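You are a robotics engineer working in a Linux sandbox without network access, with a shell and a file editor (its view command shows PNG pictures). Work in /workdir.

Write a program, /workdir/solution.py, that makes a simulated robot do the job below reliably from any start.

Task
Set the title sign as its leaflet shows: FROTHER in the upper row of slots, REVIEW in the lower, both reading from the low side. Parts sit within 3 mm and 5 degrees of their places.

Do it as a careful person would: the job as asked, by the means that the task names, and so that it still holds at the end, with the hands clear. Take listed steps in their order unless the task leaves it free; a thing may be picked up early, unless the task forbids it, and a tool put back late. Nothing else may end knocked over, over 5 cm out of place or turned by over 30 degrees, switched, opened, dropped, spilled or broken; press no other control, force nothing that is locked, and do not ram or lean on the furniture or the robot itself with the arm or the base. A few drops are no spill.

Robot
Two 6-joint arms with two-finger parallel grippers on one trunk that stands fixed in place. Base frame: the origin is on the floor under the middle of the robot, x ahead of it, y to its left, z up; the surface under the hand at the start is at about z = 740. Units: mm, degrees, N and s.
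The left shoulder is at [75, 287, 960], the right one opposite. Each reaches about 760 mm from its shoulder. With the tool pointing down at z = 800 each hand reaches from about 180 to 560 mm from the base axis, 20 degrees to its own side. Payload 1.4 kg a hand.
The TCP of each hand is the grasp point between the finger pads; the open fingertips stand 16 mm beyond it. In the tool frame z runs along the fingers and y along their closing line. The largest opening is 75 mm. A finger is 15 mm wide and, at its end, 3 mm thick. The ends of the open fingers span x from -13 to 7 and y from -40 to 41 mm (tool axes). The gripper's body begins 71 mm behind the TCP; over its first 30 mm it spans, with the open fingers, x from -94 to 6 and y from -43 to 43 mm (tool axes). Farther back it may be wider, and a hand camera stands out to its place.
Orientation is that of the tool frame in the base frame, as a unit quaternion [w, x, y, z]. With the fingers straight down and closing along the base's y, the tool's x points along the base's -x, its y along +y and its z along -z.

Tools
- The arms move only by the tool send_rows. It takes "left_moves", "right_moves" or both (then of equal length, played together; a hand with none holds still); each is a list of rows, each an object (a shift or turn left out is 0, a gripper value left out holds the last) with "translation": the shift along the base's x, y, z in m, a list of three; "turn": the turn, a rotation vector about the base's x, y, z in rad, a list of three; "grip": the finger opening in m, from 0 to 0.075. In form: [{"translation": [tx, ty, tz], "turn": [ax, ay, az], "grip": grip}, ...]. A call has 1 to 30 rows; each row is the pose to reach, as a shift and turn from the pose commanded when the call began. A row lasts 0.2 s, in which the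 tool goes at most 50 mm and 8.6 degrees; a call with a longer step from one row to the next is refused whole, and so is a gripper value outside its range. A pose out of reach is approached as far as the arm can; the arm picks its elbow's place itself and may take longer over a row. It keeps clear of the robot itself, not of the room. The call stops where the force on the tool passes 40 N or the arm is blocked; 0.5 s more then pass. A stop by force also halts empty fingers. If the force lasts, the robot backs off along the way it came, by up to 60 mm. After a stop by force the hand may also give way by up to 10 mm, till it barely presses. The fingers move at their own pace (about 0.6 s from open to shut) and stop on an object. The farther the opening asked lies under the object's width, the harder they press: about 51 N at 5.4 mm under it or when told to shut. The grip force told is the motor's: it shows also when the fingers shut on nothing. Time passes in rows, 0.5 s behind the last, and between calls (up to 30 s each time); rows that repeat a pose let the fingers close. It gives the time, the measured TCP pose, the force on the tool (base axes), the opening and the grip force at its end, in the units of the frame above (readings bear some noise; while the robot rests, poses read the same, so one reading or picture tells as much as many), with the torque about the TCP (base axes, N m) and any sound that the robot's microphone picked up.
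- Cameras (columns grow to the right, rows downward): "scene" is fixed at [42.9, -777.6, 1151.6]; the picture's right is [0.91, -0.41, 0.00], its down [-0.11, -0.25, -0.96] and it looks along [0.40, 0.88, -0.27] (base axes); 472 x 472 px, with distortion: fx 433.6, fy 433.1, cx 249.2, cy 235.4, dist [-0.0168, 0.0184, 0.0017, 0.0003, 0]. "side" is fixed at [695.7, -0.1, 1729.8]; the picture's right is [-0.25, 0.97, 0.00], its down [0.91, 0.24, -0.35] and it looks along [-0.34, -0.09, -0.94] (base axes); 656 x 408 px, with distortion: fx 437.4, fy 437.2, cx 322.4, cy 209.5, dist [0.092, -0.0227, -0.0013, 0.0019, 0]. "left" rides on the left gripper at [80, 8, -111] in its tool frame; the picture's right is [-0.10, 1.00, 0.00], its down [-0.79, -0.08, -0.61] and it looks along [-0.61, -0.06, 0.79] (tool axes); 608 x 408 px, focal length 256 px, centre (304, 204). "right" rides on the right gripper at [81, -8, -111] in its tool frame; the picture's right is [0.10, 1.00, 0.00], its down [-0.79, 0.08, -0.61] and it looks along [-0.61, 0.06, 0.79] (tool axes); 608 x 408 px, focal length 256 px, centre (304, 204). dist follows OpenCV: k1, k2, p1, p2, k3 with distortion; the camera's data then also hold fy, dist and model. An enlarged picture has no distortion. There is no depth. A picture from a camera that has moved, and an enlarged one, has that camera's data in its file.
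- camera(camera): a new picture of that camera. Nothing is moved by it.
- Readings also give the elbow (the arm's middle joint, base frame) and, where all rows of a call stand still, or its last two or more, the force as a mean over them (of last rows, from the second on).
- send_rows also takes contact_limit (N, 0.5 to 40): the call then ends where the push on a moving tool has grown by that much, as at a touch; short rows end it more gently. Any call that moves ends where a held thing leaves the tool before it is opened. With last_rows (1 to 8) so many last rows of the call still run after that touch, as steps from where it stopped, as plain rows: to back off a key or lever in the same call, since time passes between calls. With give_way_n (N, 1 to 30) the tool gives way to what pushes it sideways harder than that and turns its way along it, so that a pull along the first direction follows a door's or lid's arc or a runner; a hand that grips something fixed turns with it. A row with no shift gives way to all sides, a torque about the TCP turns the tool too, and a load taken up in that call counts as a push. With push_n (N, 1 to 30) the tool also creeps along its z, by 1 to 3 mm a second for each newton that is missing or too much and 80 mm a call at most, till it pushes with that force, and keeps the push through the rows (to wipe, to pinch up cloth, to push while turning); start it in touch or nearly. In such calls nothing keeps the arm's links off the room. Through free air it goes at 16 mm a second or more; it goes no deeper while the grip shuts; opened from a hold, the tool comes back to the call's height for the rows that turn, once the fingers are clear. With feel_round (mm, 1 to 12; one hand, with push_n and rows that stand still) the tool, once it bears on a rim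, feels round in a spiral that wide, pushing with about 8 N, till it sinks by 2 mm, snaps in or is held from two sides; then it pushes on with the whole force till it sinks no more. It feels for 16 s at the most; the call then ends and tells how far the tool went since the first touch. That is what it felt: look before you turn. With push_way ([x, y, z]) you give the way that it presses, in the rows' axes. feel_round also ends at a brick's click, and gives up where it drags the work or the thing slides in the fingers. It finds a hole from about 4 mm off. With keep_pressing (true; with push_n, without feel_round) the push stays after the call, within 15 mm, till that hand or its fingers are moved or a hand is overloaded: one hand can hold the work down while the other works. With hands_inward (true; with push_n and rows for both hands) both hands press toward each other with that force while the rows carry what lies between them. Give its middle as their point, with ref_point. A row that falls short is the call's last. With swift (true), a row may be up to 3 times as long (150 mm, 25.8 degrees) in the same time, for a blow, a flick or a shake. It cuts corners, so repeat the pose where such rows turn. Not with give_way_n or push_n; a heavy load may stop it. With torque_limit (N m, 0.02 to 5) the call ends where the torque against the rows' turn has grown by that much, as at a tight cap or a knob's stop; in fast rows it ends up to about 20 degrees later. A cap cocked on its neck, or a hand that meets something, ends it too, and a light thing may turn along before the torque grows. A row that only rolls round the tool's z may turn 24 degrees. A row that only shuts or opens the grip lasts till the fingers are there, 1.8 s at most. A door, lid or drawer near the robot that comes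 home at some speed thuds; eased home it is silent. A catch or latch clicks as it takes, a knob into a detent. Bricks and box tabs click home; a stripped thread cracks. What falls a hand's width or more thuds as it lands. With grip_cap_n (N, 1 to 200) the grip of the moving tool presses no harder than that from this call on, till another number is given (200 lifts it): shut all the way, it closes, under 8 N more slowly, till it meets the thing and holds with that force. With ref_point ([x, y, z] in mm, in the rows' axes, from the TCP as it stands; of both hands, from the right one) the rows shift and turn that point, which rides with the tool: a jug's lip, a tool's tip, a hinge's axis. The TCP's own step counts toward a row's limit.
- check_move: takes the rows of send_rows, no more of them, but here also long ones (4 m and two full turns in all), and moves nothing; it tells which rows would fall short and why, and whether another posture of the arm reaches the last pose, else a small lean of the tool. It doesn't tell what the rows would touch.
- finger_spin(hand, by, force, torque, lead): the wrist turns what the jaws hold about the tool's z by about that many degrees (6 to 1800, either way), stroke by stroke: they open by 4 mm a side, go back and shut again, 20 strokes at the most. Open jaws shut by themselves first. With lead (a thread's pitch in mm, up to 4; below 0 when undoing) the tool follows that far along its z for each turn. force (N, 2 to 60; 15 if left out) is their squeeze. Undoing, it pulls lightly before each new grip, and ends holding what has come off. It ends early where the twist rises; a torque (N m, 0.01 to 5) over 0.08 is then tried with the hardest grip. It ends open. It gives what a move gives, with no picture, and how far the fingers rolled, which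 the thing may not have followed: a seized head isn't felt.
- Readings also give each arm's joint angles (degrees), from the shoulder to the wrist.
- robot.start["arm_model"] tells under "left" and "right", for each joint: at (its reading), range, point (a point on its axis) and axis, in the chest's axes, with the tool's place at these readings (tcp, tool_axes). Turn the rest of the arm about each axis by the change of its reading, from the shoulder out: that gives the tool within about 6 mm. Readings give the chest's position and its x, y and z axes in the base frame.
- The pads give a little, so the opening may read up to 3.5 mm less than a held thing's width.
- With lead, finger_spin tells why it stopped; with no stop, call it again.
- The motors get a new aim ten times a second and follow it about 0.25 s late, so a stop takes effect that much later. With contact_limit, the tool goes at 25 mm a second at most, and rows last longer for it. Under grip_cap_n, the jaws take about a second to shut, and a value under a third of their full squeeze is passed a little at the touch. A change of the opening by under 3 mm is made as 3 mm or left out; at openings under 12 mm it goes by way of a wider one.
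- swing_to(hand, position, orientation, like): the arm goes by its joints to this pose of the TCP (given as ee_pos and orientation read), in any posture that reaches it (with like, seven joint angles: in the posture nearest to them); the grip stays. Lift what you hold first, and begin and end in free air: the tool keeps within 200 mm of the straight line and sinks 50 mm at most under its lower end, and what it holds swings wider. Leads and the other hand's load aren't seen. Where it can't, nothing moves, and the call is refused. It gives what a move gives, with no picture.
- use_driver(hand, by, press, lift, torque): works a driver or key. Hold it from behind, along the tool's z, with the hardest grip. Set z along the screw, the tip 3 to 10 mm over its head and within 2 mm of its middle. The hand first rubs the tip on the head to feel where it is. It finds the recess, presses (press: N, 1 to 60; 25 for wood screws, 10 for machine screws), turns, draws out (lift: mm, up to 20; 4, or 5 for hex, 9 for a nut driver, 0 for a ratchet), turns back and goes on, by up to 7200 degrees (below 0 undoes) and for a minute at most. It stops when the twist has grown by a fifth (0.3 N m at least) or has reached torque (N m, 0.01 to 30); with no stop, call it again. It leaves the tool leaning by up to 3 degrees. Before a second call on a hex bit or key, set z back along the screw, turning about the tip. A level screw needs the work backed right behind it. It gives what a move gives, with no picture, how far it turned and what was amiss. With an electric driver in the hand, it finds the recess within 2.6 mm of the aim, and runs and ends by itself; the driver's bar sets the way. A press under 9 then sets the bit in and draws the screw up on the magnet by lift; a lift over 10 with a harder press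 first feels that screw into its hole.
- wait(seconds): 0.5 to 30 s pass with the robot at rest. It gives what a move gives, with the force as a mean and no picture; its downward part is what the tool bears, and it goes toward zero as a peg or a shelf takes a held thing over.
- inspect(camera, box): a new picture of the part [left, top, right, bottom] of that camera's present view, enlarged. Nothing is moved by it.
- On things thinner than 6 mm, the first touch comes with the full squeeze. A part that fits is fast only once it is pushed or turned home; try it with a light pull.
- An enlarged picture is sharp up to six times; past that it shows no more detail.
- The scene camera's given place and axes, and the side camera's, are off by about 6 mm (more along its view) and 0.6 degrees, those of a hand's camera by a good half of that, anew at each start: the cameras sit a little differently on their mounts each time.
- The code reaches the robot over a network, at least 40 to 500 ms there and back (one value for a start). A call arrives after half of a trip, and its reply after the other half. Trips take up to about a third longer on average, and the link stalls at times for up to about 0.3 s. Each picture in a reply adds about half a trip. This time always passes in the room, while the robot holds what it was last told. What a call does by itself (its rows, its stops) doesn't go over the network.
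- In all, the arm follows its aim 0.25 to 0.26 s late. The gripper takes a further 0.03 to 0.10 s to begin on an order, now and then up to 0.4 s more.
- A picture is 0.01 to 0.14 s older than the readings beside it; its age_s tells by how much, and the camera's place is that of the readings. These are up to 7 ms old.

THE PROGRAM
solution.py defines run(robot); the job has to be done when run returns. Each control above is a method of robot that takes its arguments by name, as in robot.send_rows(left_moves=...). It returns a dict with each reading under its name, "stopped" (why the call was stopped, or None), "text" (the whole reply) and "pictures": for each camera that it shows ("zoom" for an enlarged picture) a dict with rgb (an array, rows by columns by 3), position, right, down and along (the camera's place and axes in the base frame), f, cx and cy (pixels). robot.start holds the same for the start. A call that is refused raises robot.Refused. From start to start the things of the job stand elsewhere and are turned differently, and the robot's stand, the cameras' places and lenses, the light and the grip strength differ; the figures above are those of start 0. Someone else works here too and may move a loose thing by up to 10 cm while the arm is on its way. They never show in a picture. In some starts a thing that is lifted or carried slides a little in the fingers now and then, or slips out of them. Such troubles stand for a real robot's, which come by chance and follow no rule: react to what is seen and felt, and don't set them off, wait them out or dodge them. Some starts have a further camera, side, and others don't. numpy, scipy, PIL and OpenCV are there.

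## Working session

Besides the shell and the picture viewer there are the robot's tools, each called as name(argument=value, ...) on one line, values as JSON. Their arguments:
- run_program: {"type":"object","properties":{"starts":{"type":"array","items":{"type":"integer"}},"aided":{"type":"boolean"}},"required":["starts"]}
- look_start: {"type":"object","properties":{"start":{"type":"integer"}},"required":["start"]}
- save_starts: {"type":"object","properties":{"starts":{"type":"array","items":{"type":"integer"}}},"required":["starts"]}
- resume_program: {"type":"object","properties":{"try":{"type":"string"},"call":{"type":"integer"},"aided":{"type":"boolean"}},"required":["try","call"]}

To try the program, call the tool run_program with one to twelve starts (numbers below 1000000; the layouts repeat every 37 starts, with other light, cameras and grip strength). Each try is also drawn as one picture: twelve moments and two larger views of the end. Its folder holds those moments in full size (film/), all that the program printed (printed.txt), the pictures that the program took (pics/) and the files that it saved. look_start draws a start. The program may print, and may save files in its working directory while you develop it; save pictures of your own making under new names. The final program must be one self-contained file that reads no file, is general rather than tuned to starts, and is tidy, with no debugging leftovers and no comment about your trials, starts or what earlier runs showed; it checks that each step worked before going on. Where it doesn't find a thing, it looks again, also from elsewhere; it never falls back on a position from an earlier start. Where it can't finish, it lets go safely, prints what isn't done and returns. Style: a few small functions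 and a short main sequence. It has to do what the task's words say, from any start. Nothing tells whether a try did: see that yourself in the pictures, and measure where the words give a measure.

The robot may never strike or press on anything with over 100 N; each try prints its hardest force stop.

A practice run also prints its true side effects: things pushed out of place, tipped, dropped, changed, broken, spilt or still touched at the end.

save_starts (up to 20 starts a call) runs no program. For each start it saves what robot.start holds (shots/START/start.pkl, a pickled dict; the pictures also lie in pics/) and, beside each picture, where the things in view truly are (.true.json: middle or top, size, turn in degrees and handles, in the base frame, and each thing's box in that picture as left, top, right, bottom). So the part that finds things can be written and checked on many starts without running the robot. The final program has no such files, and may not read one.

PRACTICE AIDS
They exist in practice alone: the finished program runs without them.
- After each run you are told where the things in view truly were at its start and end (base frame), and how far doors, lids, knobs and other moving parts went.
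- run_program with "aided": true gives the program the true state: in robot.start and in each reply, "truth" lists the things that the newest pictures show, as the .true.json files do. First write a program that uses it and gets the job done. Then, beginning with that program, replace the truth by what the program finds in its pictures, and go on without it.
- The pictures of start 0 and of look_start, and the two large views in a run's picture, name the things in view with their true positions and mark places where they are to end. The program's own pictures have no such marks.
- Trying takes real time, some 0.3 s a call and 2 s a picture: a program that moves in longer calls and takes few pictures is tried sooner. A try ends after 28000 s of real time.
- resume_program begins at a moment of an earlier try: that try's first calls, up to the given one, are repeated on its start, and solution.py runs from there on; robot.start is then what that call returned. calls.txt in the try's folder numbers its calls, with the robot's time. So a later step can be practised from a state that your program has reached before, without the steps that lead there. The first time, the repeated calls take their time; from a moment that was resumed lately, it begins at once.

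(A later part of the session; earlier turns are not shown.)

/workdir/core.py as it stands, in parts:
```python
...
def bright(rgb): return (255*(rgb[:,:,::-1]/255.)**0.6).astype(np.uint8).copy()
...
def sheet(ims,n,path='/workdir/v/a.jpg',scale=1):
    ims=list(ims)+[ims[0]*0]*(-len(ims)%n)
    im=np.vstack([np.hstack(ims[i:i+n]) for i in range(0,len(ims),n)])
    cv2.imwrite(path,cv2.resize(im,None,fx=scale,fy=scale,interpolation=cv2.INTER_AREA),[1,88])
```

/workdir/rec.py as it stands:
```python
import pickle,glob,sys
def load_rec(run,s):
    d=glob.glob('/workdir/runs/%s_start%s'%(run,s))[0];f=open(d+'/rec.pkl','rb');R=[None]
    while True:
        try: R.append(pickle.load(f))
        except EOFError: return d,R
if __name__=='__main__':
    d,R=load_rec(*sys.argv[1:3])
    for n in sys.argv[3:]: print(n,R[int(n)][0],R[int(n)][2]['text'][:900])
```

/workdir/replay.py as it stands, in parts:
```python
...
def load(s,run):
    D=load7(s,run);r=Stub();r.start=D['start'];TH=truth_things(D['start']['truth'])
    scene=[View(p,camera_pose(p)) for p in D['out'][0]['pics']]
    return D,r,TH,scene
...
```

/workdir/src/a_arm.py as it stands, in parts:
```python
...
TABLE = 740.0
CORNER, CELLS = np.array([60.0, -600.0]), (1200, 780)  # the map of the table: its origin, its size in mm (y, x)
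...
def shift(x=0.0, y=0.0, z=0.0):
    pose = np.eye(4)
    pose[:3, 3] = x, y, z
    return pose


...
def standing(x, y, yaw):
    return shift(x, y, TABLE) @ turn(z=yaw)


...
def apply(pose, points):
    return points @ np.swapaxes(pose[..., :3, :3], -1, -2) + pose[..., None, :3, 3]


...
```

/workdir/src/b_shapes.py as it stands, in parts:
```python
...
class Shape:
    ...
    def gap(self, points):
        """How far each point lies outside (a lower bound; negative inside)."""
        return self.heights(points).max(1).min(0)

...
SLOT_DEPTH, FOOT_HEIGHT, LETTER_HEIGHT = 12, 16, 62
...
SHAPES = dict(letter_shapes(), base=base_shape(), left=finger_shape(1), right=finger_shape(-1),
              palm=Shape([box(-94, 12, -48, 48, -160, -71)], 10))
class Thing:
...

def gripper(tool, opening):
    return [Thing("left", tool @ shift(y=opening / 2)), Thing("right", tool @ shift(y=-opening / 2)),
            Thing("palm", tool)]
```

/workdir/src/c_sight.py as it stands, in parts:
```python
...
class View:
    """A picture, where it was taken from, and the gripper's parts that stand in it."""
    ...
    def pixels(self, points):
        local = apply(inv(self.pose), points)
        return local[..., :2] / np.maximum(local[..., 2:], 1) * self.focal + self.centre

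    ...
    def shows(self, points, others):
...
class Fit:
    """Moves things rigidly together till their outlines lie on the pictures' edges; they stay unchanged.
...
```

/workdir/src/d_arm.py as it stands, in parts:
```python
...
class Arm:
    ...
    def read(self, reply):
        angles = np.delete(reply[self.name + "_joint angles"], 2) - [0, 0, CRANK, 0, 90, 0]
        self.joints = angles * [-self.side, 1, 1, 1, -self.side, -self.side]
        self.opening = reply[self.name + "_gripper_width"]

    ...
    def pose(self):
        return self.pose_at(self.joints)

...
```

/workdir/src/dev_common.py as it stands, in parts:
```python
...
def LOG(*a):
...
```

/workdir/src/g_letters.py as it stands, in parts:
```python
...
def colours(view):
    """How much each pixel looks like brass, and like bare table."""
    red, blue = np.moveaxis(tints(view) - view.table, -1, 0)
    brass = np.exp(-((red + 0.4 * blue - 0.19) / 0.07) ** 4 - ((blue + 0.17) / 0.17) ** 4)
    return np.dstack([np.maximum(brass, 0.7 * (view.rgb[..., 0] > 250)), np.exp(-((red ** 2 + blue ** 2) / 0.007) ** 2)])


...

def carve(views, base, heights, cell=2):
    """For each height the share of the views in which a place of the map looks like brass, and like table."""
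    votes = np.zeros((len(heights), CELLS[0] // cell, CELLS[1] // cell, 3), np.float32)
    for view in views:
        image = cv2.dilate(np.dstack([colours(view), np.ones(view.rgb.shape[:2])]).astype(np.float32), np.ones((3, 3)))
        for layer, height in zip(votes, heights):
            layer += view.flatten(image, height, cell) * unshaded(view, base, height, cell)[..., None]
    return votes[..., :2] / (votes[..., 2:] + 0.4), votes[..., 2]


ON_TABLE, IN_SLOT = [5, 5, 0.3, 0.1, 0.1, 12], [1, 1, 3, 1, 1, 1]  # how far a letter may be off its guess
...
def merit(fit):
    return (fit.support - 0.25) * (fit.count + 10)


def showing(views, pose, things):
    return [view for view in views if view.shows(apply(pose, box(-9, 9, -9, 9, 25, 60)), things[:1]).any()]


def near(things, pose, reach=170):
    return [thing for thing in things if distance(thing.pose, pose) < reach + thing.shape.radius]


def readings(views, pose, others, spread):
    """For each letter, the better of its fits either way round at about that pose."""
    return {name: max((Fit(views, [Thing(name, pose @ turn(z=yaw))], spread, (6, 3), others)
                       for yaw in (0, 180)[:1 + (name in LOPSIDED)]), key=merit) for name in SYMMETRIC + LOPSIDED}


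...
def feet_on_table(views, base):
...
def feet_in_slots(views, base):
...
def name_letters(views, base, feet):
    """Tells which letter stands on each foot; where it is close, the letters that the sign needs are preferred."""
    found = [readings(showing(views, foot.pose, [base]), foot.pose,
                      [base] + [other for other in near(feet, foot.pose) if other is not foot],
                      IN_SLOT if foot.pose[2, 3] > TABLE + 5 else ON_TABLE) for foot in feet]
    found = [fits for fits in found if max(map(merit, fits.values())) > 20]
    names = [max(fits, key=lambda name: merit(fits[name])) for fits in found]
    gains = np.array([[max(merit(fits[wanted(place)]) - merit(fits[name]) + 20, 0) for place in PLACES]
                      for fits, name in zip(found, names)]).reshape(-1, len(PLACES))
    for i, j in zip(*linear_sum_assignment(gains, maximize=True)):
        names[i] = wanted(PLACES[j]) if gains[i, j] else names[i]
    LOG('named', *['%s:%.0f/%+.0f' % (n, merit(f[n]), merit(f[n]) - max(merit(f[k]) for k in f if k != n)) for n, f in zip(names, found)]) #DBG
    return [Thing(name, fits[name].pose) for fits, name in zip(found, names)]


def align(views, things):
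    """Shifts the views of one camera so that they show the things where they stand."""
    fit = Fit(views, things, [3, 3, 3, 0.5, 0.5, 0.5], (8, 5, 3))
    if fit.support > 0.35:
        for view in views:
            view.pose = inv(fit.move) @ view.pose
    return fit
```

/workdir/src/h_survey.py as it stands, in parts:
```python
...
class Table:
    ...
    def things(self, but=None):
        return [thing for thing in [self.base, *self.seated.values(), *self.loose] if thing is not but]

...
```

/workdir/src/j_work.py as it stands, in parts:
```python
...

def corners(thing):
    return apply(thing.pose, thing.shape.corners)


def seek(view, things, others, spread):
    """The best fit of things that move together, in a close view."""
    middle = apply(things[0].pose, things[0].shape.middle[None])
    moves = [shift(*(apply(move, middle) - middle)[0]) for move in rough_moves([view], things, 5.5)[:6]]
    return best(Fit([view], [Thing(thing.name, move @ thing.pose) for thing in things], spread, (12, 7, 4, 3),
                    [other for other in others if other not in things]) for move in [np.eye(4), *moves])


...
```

```bash
cd /workdir; for s in 3 9 18 22 13; do echo == $s; grep -h -E "DROPPED|TROUBLE|SURVEY" runs/024_start$s/log.txt | grep -v fake | cut -c1-170; ls runs/024_start$s/views*; done
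```

```text
== 3
56 SURVEY base [ 560.3 -100.4] -91.4 seated  loose R(514,-314,147) E(369,-308,-178) R(326,-257,79) L(281,-235,-71) F(468,-193,57) H(375,-179,118) O(424,-134,62) E(321,-99
62 DROPPED F [432.2, -212.4, 827.2] 0.0
75 DROPPED R [477.5, 62.1, 995.0] 0.0
91 DROPPED O [568.9, -41.1, 888.5] 30.8
108 DROPPED T [563.7, -26.9, 977.1] 0.0
121 DROPPED H [576.1, -130.7, 906.1] 0.0
149 DROPPED R [586.2, -222.4, 896.8] 0.0
162 DROPPED R [543.3, -104.9, 984.7] 0.0
175 DROPPED E [523.0, -45.4, 989.7] 0.0
188 DROPPED V [522.1, -60.6, 863.5] 0.0
201 DROPPED I [531.3, -111.0, 862.5] 0.0
216 DROPPED E [334.4, -66.5, 799.2] 0.0
227 DROPPED W [384.8, -28.4, 977.4] 0.0
284 SURVEY base [ 560.4 -100.1] -91.4 seated ER loose W(619,-232,66) L(281,-235,-71) O(439,-117,27) P(283,-9,-75) L(462,141,-24)
runs/024_start3/views284.pkl
runs/024_start3/views56.pkl
== 9
56 SURVEY base [571.9 -86. ] -87.3 seated  loose V(299,-264,4) R(463,-232,-118) F(376,-215,145) L(286,-178,-70) T(430,-158,137) I(374,-144,140) E(431,-81,-12) W(279,-25,1
91 DROPPED R [578.7, -9.5, 903.5] 0.0
170 DROPPED R [590.8, -220.1, 925.2] 0.0
184 DROPPED R [485.6, -15.5, 957.6] 0.0
222 DROPPED I [363.7, -157.3, 966.0] 0.0
251 DROPPED W [538.8, -207.3, 814.1] 0.0
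308 SURVEY base [570.2 -84.3] -87.3 seated FROTHEEVEW loose L(284,-176,-70) P(282,50,-74)
runs/024_start9/views308.pkl
runs/024_start9/views56.pkl
== 18
56 SURVEY base [ 613.5 -211.2] -79.9 seated  loose V(485,-414,-12) I(415,-325,70) L(334,-330,-71) E(476,-250,-104) T(358,-241,96) E(413,-224,41) R(473,-194,50) E(464,-133
61 DROPPED F [314.4, 18.6, 930.1] 0.0
74 DROPPED R [419.9, -72.5, 833.5] 0.0
114 DROPPED T [351.7, -246.6, 971.9] 0.0
130 DROPPED H [631.0, -251.3, 891.2] 30.8
184 DROPPED R [428.3, -53.9, 822.7] 0.0
228 DROPPED I [574.1, -239.8, 817.7] 18.6
243 DROPPED E [400.9, -227.8, 928.6] 0.0
256 DROPPED W [574.4, -248.3, 977.5] 0.0
313 SURVEY base [ 613.5 -211. ] -79.9 seated OEREV loose L(334,-330,-71) H(518,-314,-1) I(520,-250,178) E(412,-221,40) P(335,-104,-75) F(312,21,50)
runs/024_start18/views313.pkl
runs/024_start18/views56.pkl
== 22
56 SURVEY base [561.2 -53. ] -87.2 seated  loose I(316,-289,88) F(507,-276,-96) O(471,-232,-5) L(277,-230,-70) E(343,-174,129) T(404,-169,13) V(458,-152,111) H(424,-94,-1
60 DROPPED F [502.5, -276.0, 970.1] 0.0
86 DROPPED O [583.6, -12.2, 905.3] 0.0
134 DROPPED H [562.4, -98.0, 972.4] 0.0
145 DROPPED E [409.8, 47.4, 983.3] 0.0
158 DROPPED R [598.1, -185.2, 915.0] 0.0
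173 DROPPED R [519.6, 48.3, 833.3] 0.0
182 TROUBLE the V is not where it was
219 DROPPED E [447.7, -141.2, 989.4] 0.0
230 DROPPED W [355.1, -89.9, 972.0] 0.0
287 SURVEY base [560.7 -52.6] -87.2 seated RTI loose V(424,-165,43) H(457,-135,162) E(459,-2,-158) P(276,-5,-74)
runs/024_start22/views287.pkl
runs/024_start22/views56.pkl
== 13
56 SURVEY base [498.6 -22.9] -90.3 seated  loose I(303,-190,23) L(237,-172,-71) R(339,-131,-103) R(412,-92,112) E(285,-57,159) E(600,-43,23) W(360,-33,72) T(216,-0,69) R(
101 TROUBLE a move ended early: out of reach
112 TROUBLE a move ended early: stopped in row 6 (right hand): the held thing left the tool; the commanded pose is now the measured one
124 DROPPED E [478.8, -108.1, 967.3] 0.0
136 DROPPED R [374.8, 41.7, 975.3] 0.0
149 DROPPED R [347.7, -127.6, 827.6] 0.0
163 TROUBLE a move ended early: stopped in row 21 (left hand): the held thing left the tool; the commanded pose is now the measured one
175 DROPPED V [465.1, -10.5, 844.4] 0.0
188 DROPPED E [375.7, -167.4, 822.8] 0.0
204 DROPPED W [447.5, -132.4, 829.1] 17.3
265 SURVEY base [498.7 -22.7] -90.3 seated FRO loose W(424,-220,-4) I(303,-190,23) L(237,-172,-71) T(216,-0,69) P(239,54,-75) H(268,121,8)
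runs/024_start13/views265.pkl
runs/024_start13/views56.pkl
```

```bash
cd /workdir; cat > fall.py <<'E'
from core import *
from rec import load_rec
import pickle,time
def load_views(run,s,which=-1):
    d=glob.glob(f'/workdir/runs/{run}_start{s}')[0];f=sorted(glob.glob(d+'/views*.pkl'),key=lambda x:int(x.split('views')[-1][:-4]))[which]
    bp,V=pickle.load(open(f,'rb'));out=[]
    for v in V:
        w=View(dict(rgb=cv2.imdecode(v['png'],1),f=v['f'],cx=v['c'][0]+.5,cy=v['c'][1]+.5),v['pose']);w.hand,w.table=v['hand'],v['table'];out.append(w)
    n=int(f.split('views')[-1][:-4]);_,R=load_rec(run,s);T={}
    for r in R[max(n-50,1):n+1]:
        for t in r[2].get('truth',[]):
            if 'letter' in t['name'] or 'sign base' in t['name']: T[(t['name'],*np.round(np.array(t['centre'])/6))]=t
    T=list(T.values());tb=[t for t in T if 'base' in t['name']][0];W=bp@inv(standing(*tb['centre'][:2],tb['yaw']))
    L=[]
    for t in T:
        if 'letter' in t['name']:
            c=apply(W,np.array([t['centre']]))[0]
            if not any(l[0]==t['name'][0].upper() and norm(l[1]-c)<5 for l in L): L.append((t['name'][0].upper(),c,t.get('tilt',0),t['yaw']))
    return out,Thing('base',bp),L
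if __name__=='__main__':
    V,base,L=load_views(*sys.argv[1:3]);print(len(V))
    for l in L: print(l)
    idx=[int(a) for a in sys.argv[3:]]
    sheet([cv2.resize(bright(V[i].rgb),(608,408))[::-1,::-1] for i in idx]+[cv2.cvtColor(np.uint8(255*cv2.resize(colours(V[i])[...,0],(608,408))[::-1,::-1]),cv2.COLOR_GRAY2BGR) for i in idx],len(idx))
E
OMP_NUM_THREADS=1 python fall.py 024 22 11 12 26
```

```text
34
('F', array([ 416.97, -300.13,  757.  ]), 92, -153.0)
('R', array([529.01,  47.54, 786.  ]), 21, -87.0)
('O', array([655.84,  -9.84, 748.  ]), 94, -3.0)
('T', array([585.71, -51.63, 842.  ]), 0, -87.0)
('H', array([ 455.47, -133.24,  771.  ]), 0, 162.0)
('E', array([458.87,  -0.25, 771.  ]), 0, -158.0)
('R', array([434.62, -84.18, 748.  ]), 94, -108.0)
('R', array([581.97,  34.38, 842.  ]), 0, -88.0)
('E', array([378.76, -37.02, 757.  ]), 92, 70.0)
('V', array([ 423.38, -163.15,  771.  ]), 0, -137.0)
('I', array([534.64, -75.48, 782.  ]), 0, 92.0)
('E', array([ 285.35, -171.74,  748.  ]), 94, 116.0)
('W', array([369.6 , -88.99, 766.  ]), 52, -34.0)
('P', array([275.86,  -2.71, 771.  ]), 0, -75.0)
('L', array([ 216.12, -249.53,  746.  ]), 101, -75.0)
```

View /workdir/v/a.jpg

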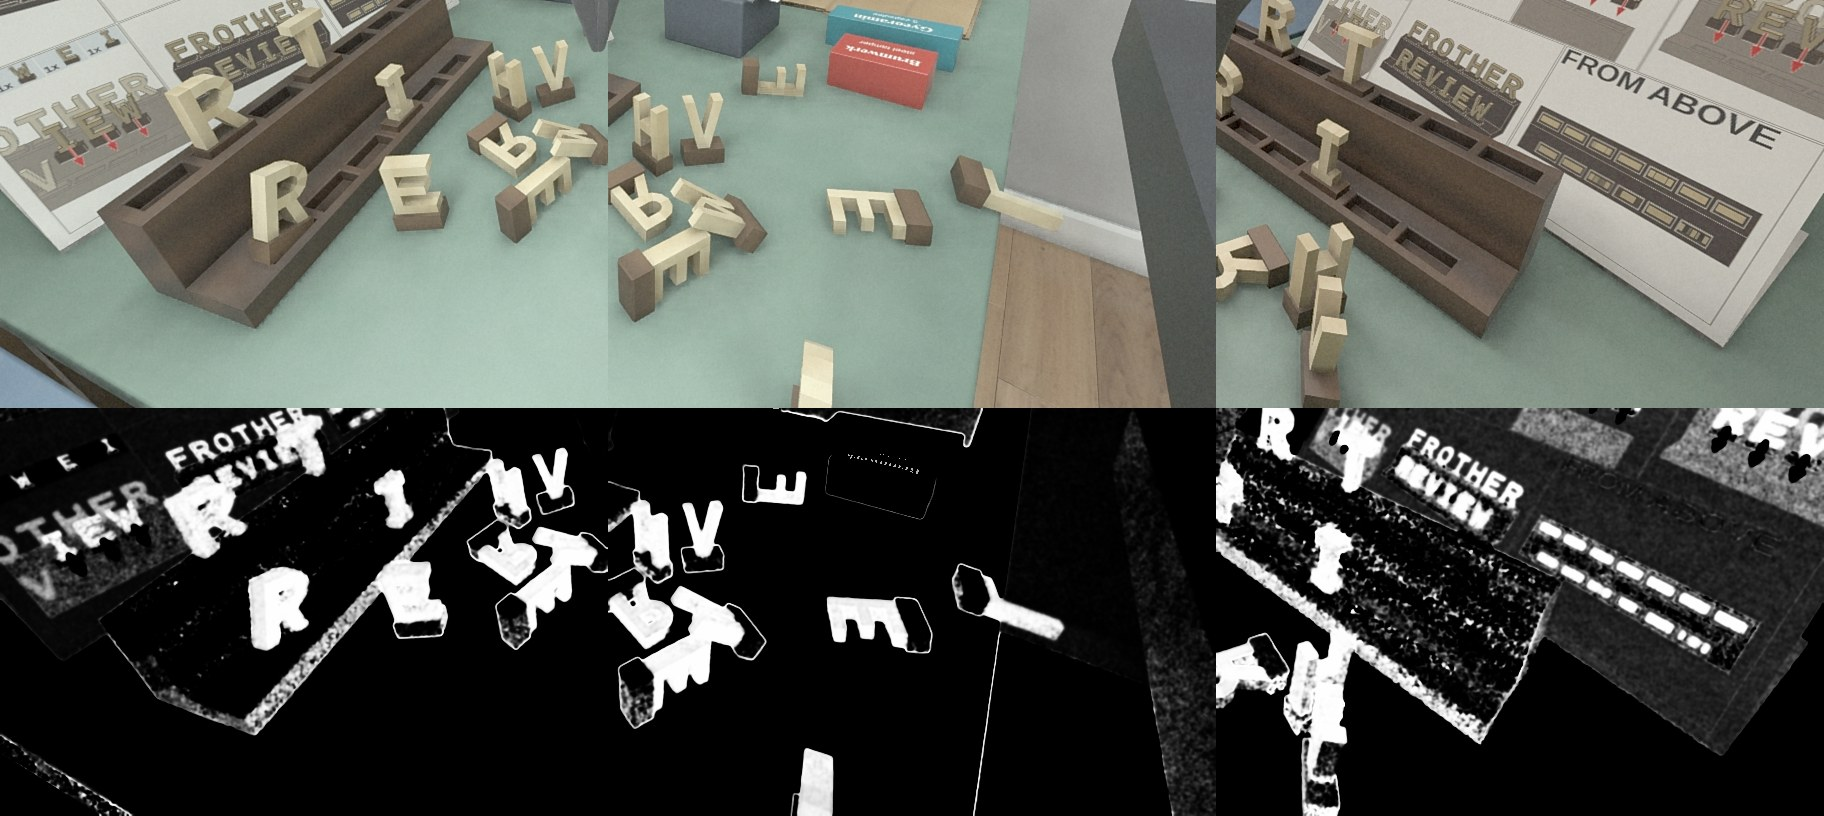

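```bash
cd /workdir; cat > t42.py <<'E'
from fall import *
for s in sys.argv[1:]:
    V,base,L=load_views('024',s);t=time.time()
    feet=feet_on_table(V,base)+feet_in_slots(V,base);out=[]
    for foot in feet:
        f=readings(showing(V,foot.pose,[base]),foot.pose,[base]+[o for o in near(feet,foot.pose) if o is not foot],IN_SLOT if foot.pose[2,3]>TABLE+5 else ON_TABLE)
        n=max(f,key=lambda k:merit(f[k]));c=apply(f[n].pose,np.array([[0,0,31.]]))[0];l=min(L,key=lambda l:norm(l[1]-c))
        out.append('%s s%.2f m%.0f|%s d%.0f t%d'%(n,f[n].support,merit(f[n]),l[0],norm(l[1]-c),l[2]))
    print(s,'%.0fs'%(time.time()-t),'; '.join(out),flush=True)
E
export OMP_NUM_THREADS=1; (python t42.py 3 9 18 & python t42.py 22 13; wait)
```

```text
3 27s W s0.36 m113|H d48 t94; L s0.69 m639|L d1 t0; L s0.21 m-83|W d23 t94; L s0.15 m-38|H d89 t94; O s0.69 m1277|O d0 t0; O s0.18 m-26|I d89 t26; P s0.71 m707|P d1 t0; L s0.15 m-148|R d33 t94; L s0.33 m108|E d30 t94; E s0.63 m913|E d1 t0; R s0.64 m805|R d0 t0
22 28s L s0.15 m-134|F d23 t92; V s0.62 m968|V d2 t0; H s0.66 m1091|H d2 t0; T s0.15 m-244|W d22 t52; L s0.11 m-94|O d24 t94; E s0.66 m1233|E d1 t0; P s0.74 m852|P d2 t0; R s0.66 m788|R d0 t0; T s0.66 m707|T d0 t0; I s0.67 m789|I d1 t0
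13 26s W s0.63 m982|W d1 t0; I s0.66 m751|I d1 t0; L s0.66 m491|L d1 t0; L s0.13 m-311|E d23 t94; L s0.15 m-176|E d22 t94; T s0.68 m805|T d0 t0; P s0.62 m630|P d1 t0; H s0.64 m679|H d0 t0; F s0.56 m553|F d1 t0; R s0.56 m601|R d1 t0; O s0.61 m696|O d0 t0
9 32s L s0.28 m6|E d87 t0; L s0.13 m-172|E d134 t0; L s0.69 m679|L d2 t0; L s0.16 m-226|R d28 t94; L s0.14 m-47|T d93 t0; P s0.72 m737|P d3 t0; F s0.62 m746|F d1 t0; R s0.60 m731|R d1 t0; O s0.65 m811|O d0 t0; T s0.64 m704|T d1 t0; H s0.62 m787|H d0 t0; E s0.56 m633|E d1 t0; E s0.66 m996|E d1 t0; V s0.63 m853|V d1 t0; E s0.64 m1015|E d1 t0; W s0.62 m1092|W d1 t0
18 29s L s0.73 m628|L d1 t0; H s0.68 m1105|H d1 t0; I s0.66 m1005|I d1 t0; E s0.67 m1232|E d1 t0; P s0.66 m644|P d2 t0; F s0.60 m379|F d3 t0; O s0.68 m906|O d1 t0; E s0.60 m704|E d1 t0; R s0.57 m586|R d0 t0; E s0.68 m1032|E d1 t0; V s0.64 m903|V d1 t0
```

```bash
cd /workdir; python - <<'E'
p='src/g_letters.py';s=open(p).read()
s=s.replace('''def carve(views, base, heights, cell=2):
    """For each height the share of the views in which a place of the map looks like brass, and like table."""
    votes = np.zeros((len(heights), CELLS[0] // cell, CELLS[1] // cell, 3), np.float32)
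    for view in views:
        image = cv2.dilate(np.dstack([colours(view), np.ones(view.rgb.shape[:2])]).astype(np.float32), np.ones((3, 3)))
''','''def carve(views, base, heights, cell=2, masked=()):
    """For each height the share of the views in which a place of the map looks like brass, and like table."""
    votes = np.zeros((len(heights), CELLS[0] // cell, CELLS[1] // cell, 3), np.float32)
    for view in views:
        image = cv2.dilate(np.dstack([colours(view), np.ones(view.rgb.shape[:2])]).astype(np.float32), np.ones((3, 3)))
        for thing in masked:
            cv2.fillConvexPoly(image, cv2.convexHull(view.pixels(corners(thing)).astype(np.int32)), 0)
''')
s=s.replace('''found = [fits for fits in found if max(map(merit, fits.values())) > 20]''','''found = [fits for fits in found if max(fits.values(), key=merit).support > 0.45]''')
s=s.replace('''def align(views, things):''','''class Volume:
    """Where, over the table and the base, the views agree on brass or on dark wood that no known letter explains."""
    CELL = 3

    def __init__(self, views, base, known):
        shares, seen = carve(views, base, np.arange(0, 150, self.CELL), self.CELL, known)
        brass, green = np.moveaxis(shares, -1, 0)
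        self.brass = (brass * seen / (seen + 0.7)) ** 2
        self.wood = np.clip(1 - brass - green, 0, 1) ** 2
        self.by_table = ndimage.maximum_filter(green[0] > 0.4, 35)

    def blobs(self, count):
        density = ndimage.gaussian_filter(self.brass ** 2, 2.5, mode="constant") * self.by_table
        peaks = np.argwhere((density == ndimage.maximum_filter(density, 11)) & (density > 0.02))
        peaks = peaks[np.argsort(-density[tuple(peaks.T)])[:count]]
        LOG('blobs', *['%.2f' % d for d in density[tuple(peaks.T)]]) #DBG
        return self.CELL * peaks[:, ::-1] + [*CORNER, TABLE]

    def filling(self, poses, parts):
        """How well a letter's glyph and foot, given by points in them, fill the volume at each pose."""
        total = 0
        for points, values, weight in zip(parts, (self.brass, self.wood), (1, 0.4)):
            cells = (apply(poses, points) - [*CORNER, TABLE])[..., ::-1] / self.CELL
            total += weight * (ndimage.map_coordinates(values, np.moveaxis(cells, -1, 0), order=1) - 0.25).sum(-1)
        return total

    def likely_poses(self, name, spot, count=3):
        """Searches all attitudes of a letter about that spot, by trying ever smaller changes of the best ones."""
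        random, shape = np.random.default_rng(0), SHAPES[name]
        grid = np.array(list(itertools.product(range(-14, 15, 4), (-3, 3), range(2, LETTER_HEIGHT, 4))), float)
        inner = grid[shape.gap(grid) < 0] - [0, 0, 39]
        parts = inner[inner[:, 2] > FOOT_HEIGHT - 39], inner[inner[:, 2] < FOOT_HEIGHT - 39]
        poses = np.tile(shift(*spot), (1500, 1, 1))
        poses[:, :3, :3] = Rotation.random(len(poses), random).as_matrix()
        for keep, tries, size in ((400, 3, 7), (150, 12, 4), (60, 20, 3), (30, 30, 2), (20, 40, 1)):
            changes = np.tile(np.eye(4), (tries, len(poses), 1, 1))
            changes[1:, :, :3, 3] = random.normal(0, size, (tries - 1, len(poses), 3))
            changes[1:, :, :3, :3] = Rotation.from_rotvec(random.normal(0, size / 25, ((tries - 1) * len(poses), 3))).as_matrix().reshape(tries - 1, -1, 3, 3)
            scores = self.filling(poses @ changes, parts)
            poses = (poses @ changes[scores.argmax(0), np.arange(len(poses))])[np.argsort(-scores.max(0))[:keep]]
        distinct = [pose for i, pose in enumerate(poses) if (abs(poses[:i] - pose)[:, :3, :3].max((1, 2)) > 0.35).all()]
        return [pose @ shift(z=-39) for pose in distinct[:count]]


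def find_strays(views, base, known, names):
    """Looks for these letters in any attitude: fallen, leaning or perched on the base."""
    volume, found, strays = Volume(views, base, known), [], []
    for spot in volume.blobs(len(names) + 4):
        close, others = showing(views, shift(*spot - [0, 0, 40]), [base]), [base, *near(known, shift(*spot))]
        fits = [(name, Fit(close, [Thing(name, pose)], [4, 4, 4, 8, 8, 8], (10, 6, 4, 3), others))
                for name in sorted(set(names)) for pose in volume.likely_poses(name, spot) if close]
        LOG('blob', spot, *['%s:%.2f/%.0f' % (n, f.support, merit(f)) for n, f in sorted(fits, key=lambda p: -merit(p[1]))[:4]]) #DBG
        found += fits
    for name, fit in sorted(found, key=lambda pair: -merit(pair[1])):
        letter = Thing(name, fit.pose)
        if (fit.support > 0.38 and [stray.name for stray in strays].count(name) < names.count(name)
                and all(norm(middle(letter) - middle(other)) > 14 for other in known + strays)):
            strays.append(letter)
    return strays


def align(views, things):''')
open(p,'w').write(s)
p='src/j_work.py';s=open(p).read()
s=s.replace('''def corners(thing):
    return apply(thing.pose, thing.shape.corners)


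''','')
s=s.replace('''    middle = apply(things[0].pose, things[0].shape.middle[None])
    moves = [shift(*(apply(move, middle) - middle)[0]) for move''','''    centre = middle(things[0])
    moves = [shift(*apply(move, centre[None])[0] - centre) for move''')
open(p,'w').write(s)
p='src/b_shapes.py';s=open(p).read()
s=s.replace('''def gripper(tool''','''def corners(thing):
    return apply(thing.pose, thing.shape.corners)


def middle(thing):
    return apply(thing.pose, thing.shape.middle[None])[0]


def gripper(tool''')
open(p,'w').write(s)
E
cat > t43.py <<'E'
from fall import *
for a in sys.argv[1:]:
    run,s=a.split('_');V,base,L=load_views(run,s);t=time.time();c=f'cache/known{a}.pkl'
    if not os.path.exists(c): pickle.dump([(l.name,l.pose) for l in name_letters(V,base,feet_on_table(V,base)+feet_in_slots(V,base))],open(c,'wb'))
    known=[Thing(*l) for l in pickle.load(open(c,'rb'))];names=list('FROTHERREVIEWPL')
    for k in known:
        if k.name in names: names.remove(k.name)
    t=time.time();S=find_strays(V,base,known,names);out=[]
    for l in L:
        if any(norm(middle(k)-l[1])<6 for k in known): continue
        m=min(S,key=lambda k:norm(middle(k)-l[1]),default=None)
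        out.append('%s%s t%d -> '%(l[0],np.round(l[1]).astype(int),l[2])+('%s d%.1f t%.0f'%(m.name,norm(middle(m)-l[1]),np.degrees(np.arccos(m.pose[2,2]))) if m else '-'))
    print(a,'%.0fs'%(time.time()-t),*out,sep='\n   ',flush=True)
E
export OMP_NUM_THREADS=1; (V=1 python t43.py 024_3 024_9 >o0 2>&1 & V=1 python t43.py 024_22 024_13 024_18 >o1 2>&1; wait); grep -h -v -E "^slot|^named" o0 o1
```

```text
blobs 0.49 0.42 0.41 0.38 0.35 0.34 0.34 0.31 0.29 0.27 0.27 0.26 0.25 0.24
blob [ 348. -177.  755.] W:0.64/1176 W:0.64/1176 H:0.40/391 R:0.41/388
blob [ 549. -117.  803.] T:0.50/607 I:0.45/431 I:0.44/412 I:0.24/-12
blob [ 561. -114.  830.] I:0.68/982 I:0.42/365 T:0.25/9 T:0.22/-58
blob [ 528. -123.  773.] F:0.24/-11 T:0.24/-17 T:0.24/-27 V:0.23/-39
blob [ 654. -210.  752.] H:0.74/361 W:0.49/248 W:0.53/232 E:0.46/187
blob [717.  12. 809.] H:0.23/-35 W:0.23/-37 W:0.23/-43 V:0.23/-44
blob [465. -93. 752.] T:0.73/1031 T:0.73/1030 T:0.73/1030 I:0.58/694
blob [ 438. -228.  761.] R:0.66/1143 H:0.49/697 H:0.49/696 F:0.48/665
blob [474. 168. 752.] W:0.25/-2 E:0.24/-18 E:0.23/-39 H:0.22/-58
blob [ 744. -147.  824.] H:0.27/39 H:0.26/25 H:0.26/16 E:0.25/7
blob [459. 132. 752.] W:0.35/197 W:0.35/193 R:0.32/112 R:0.32/110
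blob [315.   9. 752.] E:0.76/807 I:0.41/211 I:0.40/208 H:0.26/19
blob [723. -78. 800.] I:0.29/74 I:0.28/60 R:0.28/55 V:0.26/14
blob [741. -78. 827.] E:0.27/49 V:0.27/43 W:0.26/21 E:0.26/11
024_3
   90s
   F[ 349 -207  748] t94 -> W d38.5 t94
   R[370  47 748] t94 -> E d65.0 t94
   T[457 -78 748] t94 -> T d0.4 t94
   H[ 658 -214  748] t94 -> H d15.8 t86
   R[ 428 -222  757] t92 -> R d0.5 t92
   E[323   3 748] t94 -> E d0.6 t94
   V[ 533 -109  769] t93 -> I d43.6 t26
   I[ 551 -118  807] t26 -> I d1.0 t26
   E[470 159 748] t94 -> E d214.3 t94
   W[ 352 -169  748] t94 -> W d0.7 t94
blobs 0.48 0.39 0.29 0.27 0.26 0.26 0.24
blob [ 594. -207.  863.] R:0.56/580 R:0.32/126 I:0.11/-214 I:0.11/-220
blob [ 486. -126.  749.] R:0.68/1184 I:0.38/313 I:0.38/310 R:0.35/261
blob [ 321. -201.  746.] I:0.66/624 I:0.66/624 R:0.26/15 R:0.19/-99
blob [750. 123. 809.] R:0.20/-68 R:0.18/-83 R:0.17/-89 I:0.16/-100
blob [738.  42. 800.] I:0.27/26 I:0.24/-8 R:0.23/-32 R:0.21/-71
blob [744. -33. 824.] R:0.26/18 I:0.25/-9 I:0.25/-9 I:0.24/-15
blob [732. -24. 794.] I:0.28/41 I:0.27/34 R:0.23/-39 R:0.22/-52
024_9
   22s
   R[ 474 -124  748] t94 -> R d1.5 t93
   R[ 595 -208  853] t0 -> R d0.9 t0
   I[ 336 -186  748] t94 -> I d1.9 t93
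blobs 0.56 0.55 0.53 0.44 0.37 0.33 0.30 0.27 0.27 0.24 0.24 0.22
blob [528.  45. 794.] R:0.65/1024 E:0.48/640 L:0.50/521 E:0.37/351
blob [372. -87. 767.] W:0.66/1330 W:0.66/1329 R:0.41/397 R:0.40/372
blob [426. -81. 752.] R:0.66/1025 F:0.50/656 E:0.46/577 L:0.52/546
blob [ 405. -303.  752.] F:0.67/752 F:0.67/752 L:0.49/310 W:0.31/110
blob [ 294. -177.  749.] E:0.70/878 F:0.66/750 L:0.61/491 O:0.22/-47
blob [711. -42. 800.] L:0.25/7 W:0.24/-25 L:0.23/-27 E:0.24/-29
blob [ 699. -105.  794.] W:0.28/76 O:0.29/72 O:0.28/54 R:0.28/53
blob [ 210. -237.  749.] L:0.64/377 F:0.47/265 E:0.34/113 W:0.33/109
blob [729.  45. 812.] W:0.21/-74 L:0.20/-75 L:0.19/-77 R:0.19/-93
blob [726. -48. 827.] F:0.26/17 W:0.25/5 E:0.25/4 R:0.23/-38
blob [ 714. -108.  821.] E:0.27/36 L:0.24/-15 E:0.23/-33 F:0.23/-46
blob [660. -15. 755.] E:0.33/38 L:0.33/34 R:0.31/23 F:0.30/21
024_22
   60s
   F[ 417 -300  757] t92 -> F d2.5 t91
   R[529  48 786] t21 -> R d0.6 t21
   O[656 -10 748] t94 -> R d144.8 t21
   R[435 -84 748] t94 -> R d1.0 t94
   E[379 -37 757] t92 -> W d55.4 t52
   E[ 285 -172  748] t94 -> E d2.7 t94
   W[370 -89 766] t52 -> W d2.1 t52
   L[ 216 -250  746] t101 -> L d4.2 t101
blobs 0.50 0.46 0.36 0.35 0.34 0.33 0.30 0.29 0.19 0.18
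blob [453.  -6. 788.] V:0.57/903 V:0.56/883 E:0.28/70 R:0.26/28
blob [435. -30. 764.] E:0.58/1088 E:0.52/896 E:0.35/330 V:0.15/-276
blob [684.   3. 800.] E:0.23/-45 V:0.21/-71 R:0.21/-74 V:0.20/-86
blob [ 300. -114.  749.] R:0.62/827 E:0.42/412 E:0.39/342 R:0.39/329
blob [684.  93. 812.] V:0.16/-141 R:0.16/-142 V:0.14/-164 E:0.14/-168
blob [687. -60. 797.] R:0.22/-57 V:0.22/-62 V:0.21/-78 V:0.21/-78
blob [ 354. -111.  755.] E:0.65/1365 E:0.65/1358 E:0.50/825 R:0.50/769
blob [258. -81. 752.] E:0.65/911 R:0.47/455 R:0.41/342 V:0.32/145
blob [ 468. -357.  881.] E:0.19/-61 R:0.17/-66 V:0.15/-95 V:0.15/-98
blob [ 702. -144.  809.] R:0.36/160 V:0.33/122 V:0.32/113 R:0.32/109
024_13
   37s
   R[333 114 748] t94 -> V d176.4 t54
   E[257 -90 748] t94 -> E d0.4 t94
   R[ 305 -114  748] t94 -> R d0.3 t94
   E[437 -37 762] t122 -> E d0.6 t122
   V[459  -5 783] t54 -> V d0.3 t54
   E[ 353 -109  748] t94 -> E d0.4 t94
blobs 0.37 0.33 0.29 0.29 0.29 0.26 0.22 0.19
blob [ 411. -117.  752.] R:0.24/-21 R:0.21/-92 T:0.20/-101 T:0.20/-105
blob [ 399. -366.  749.] T:0.71/710 T:0.71/709 R:0.11/-222 W:0.11/-249
blob [762. -57. 809.] R:0.19/-84 T:0.18/-91 T:0.16/-112 T:0.17/-118
blob [ 756. -132.  800.] T:0.28/57 T:0.27/41 W:0.26/16 W:0.25/9
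blob [522.  18. 758.] W:0.29/62 W:0.26/24 R:0.21/-54 R:0.17/-107
blob [ 762. -201.  824.] W:0.25/9 W:0.25/-4 W:0.25/-4 T:0.24/-13
blob [ 750. -195.  794.] T:0.33/92 T:0.31/81 T:0.28/37 W:0.26/25
blob [ 774. -135.  827.] W:0.29/100 W:0.27/50 R:0.27/44 R:0.23/-38
024_18
   27s
   T[ 407 -387  748] t94 -> T d1.7 t94
   R[338 -63 748] t94 -> T d331.1 t94
   R[ 420 -119  748] t94 -> T d267.8 t94
   W[525  24 748] t94 -> T d427.7 t94
```

```bash
cd /workdir; cat > t44.py <<'E'
from fall import *
rows=[]
for a,spots in (('024_18',[(420,-119),(338,-63),(525,24)]),('024_3',[(470,159),(370,47),(658,-214)]),('024_22',[(656,-10)])):
    run,s=a.split('_');V,base,L=load_views(run,s);known=[Thing(*l) for l in pickle.load(open(f'cache/known{a}.pkl','rb'))]
    vol=Volume(V,base,known);_,seen=carve(V,base,(6,),3,known)
    for x,y in spots:
        i,j=int((x-CORNER[0])/3),int((y-CORNER[1])/3);sl=(slice(j-20,j+20),slice(i-20,i+20))
        ims=[np.uint8(255*np.dstack([vol.wood[k][sl],vol.brass[k][sl],vol.brass[k][sl]])) for k in (0,1,2,3,4,6,8)]
        ims=[cv2.resize(m,(160,160),interpolation=0) for m in ims];cv2.putText(ims[0],'%.0f'%seen[0][j,i],(5,20),0,.7,(0,0,255),2)
        P=np.array([[x,y,748.]]);vs=[v for v in V if v.shows(P,[base])[0]][::-1]
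        for v in (vs[::max(1,len(vs)//4)]+vs*4)[:4]:
            u=v.pixels(P)[0];r=v.focal*45/norm(v.pose[:3,3]-P);ims.append(cv2.resize(cv2.getRectSubPix(bright(v.rgb),(int(2*r),)*2,tuple(u)),(160,160)))
        rows.append(np.hstack(ims))
cv2.imwrite('v/a.jpg',np.vstack(rows))
E
OMP_NUM_THREADS=1 python t44.py
```

```text
(no output)
```

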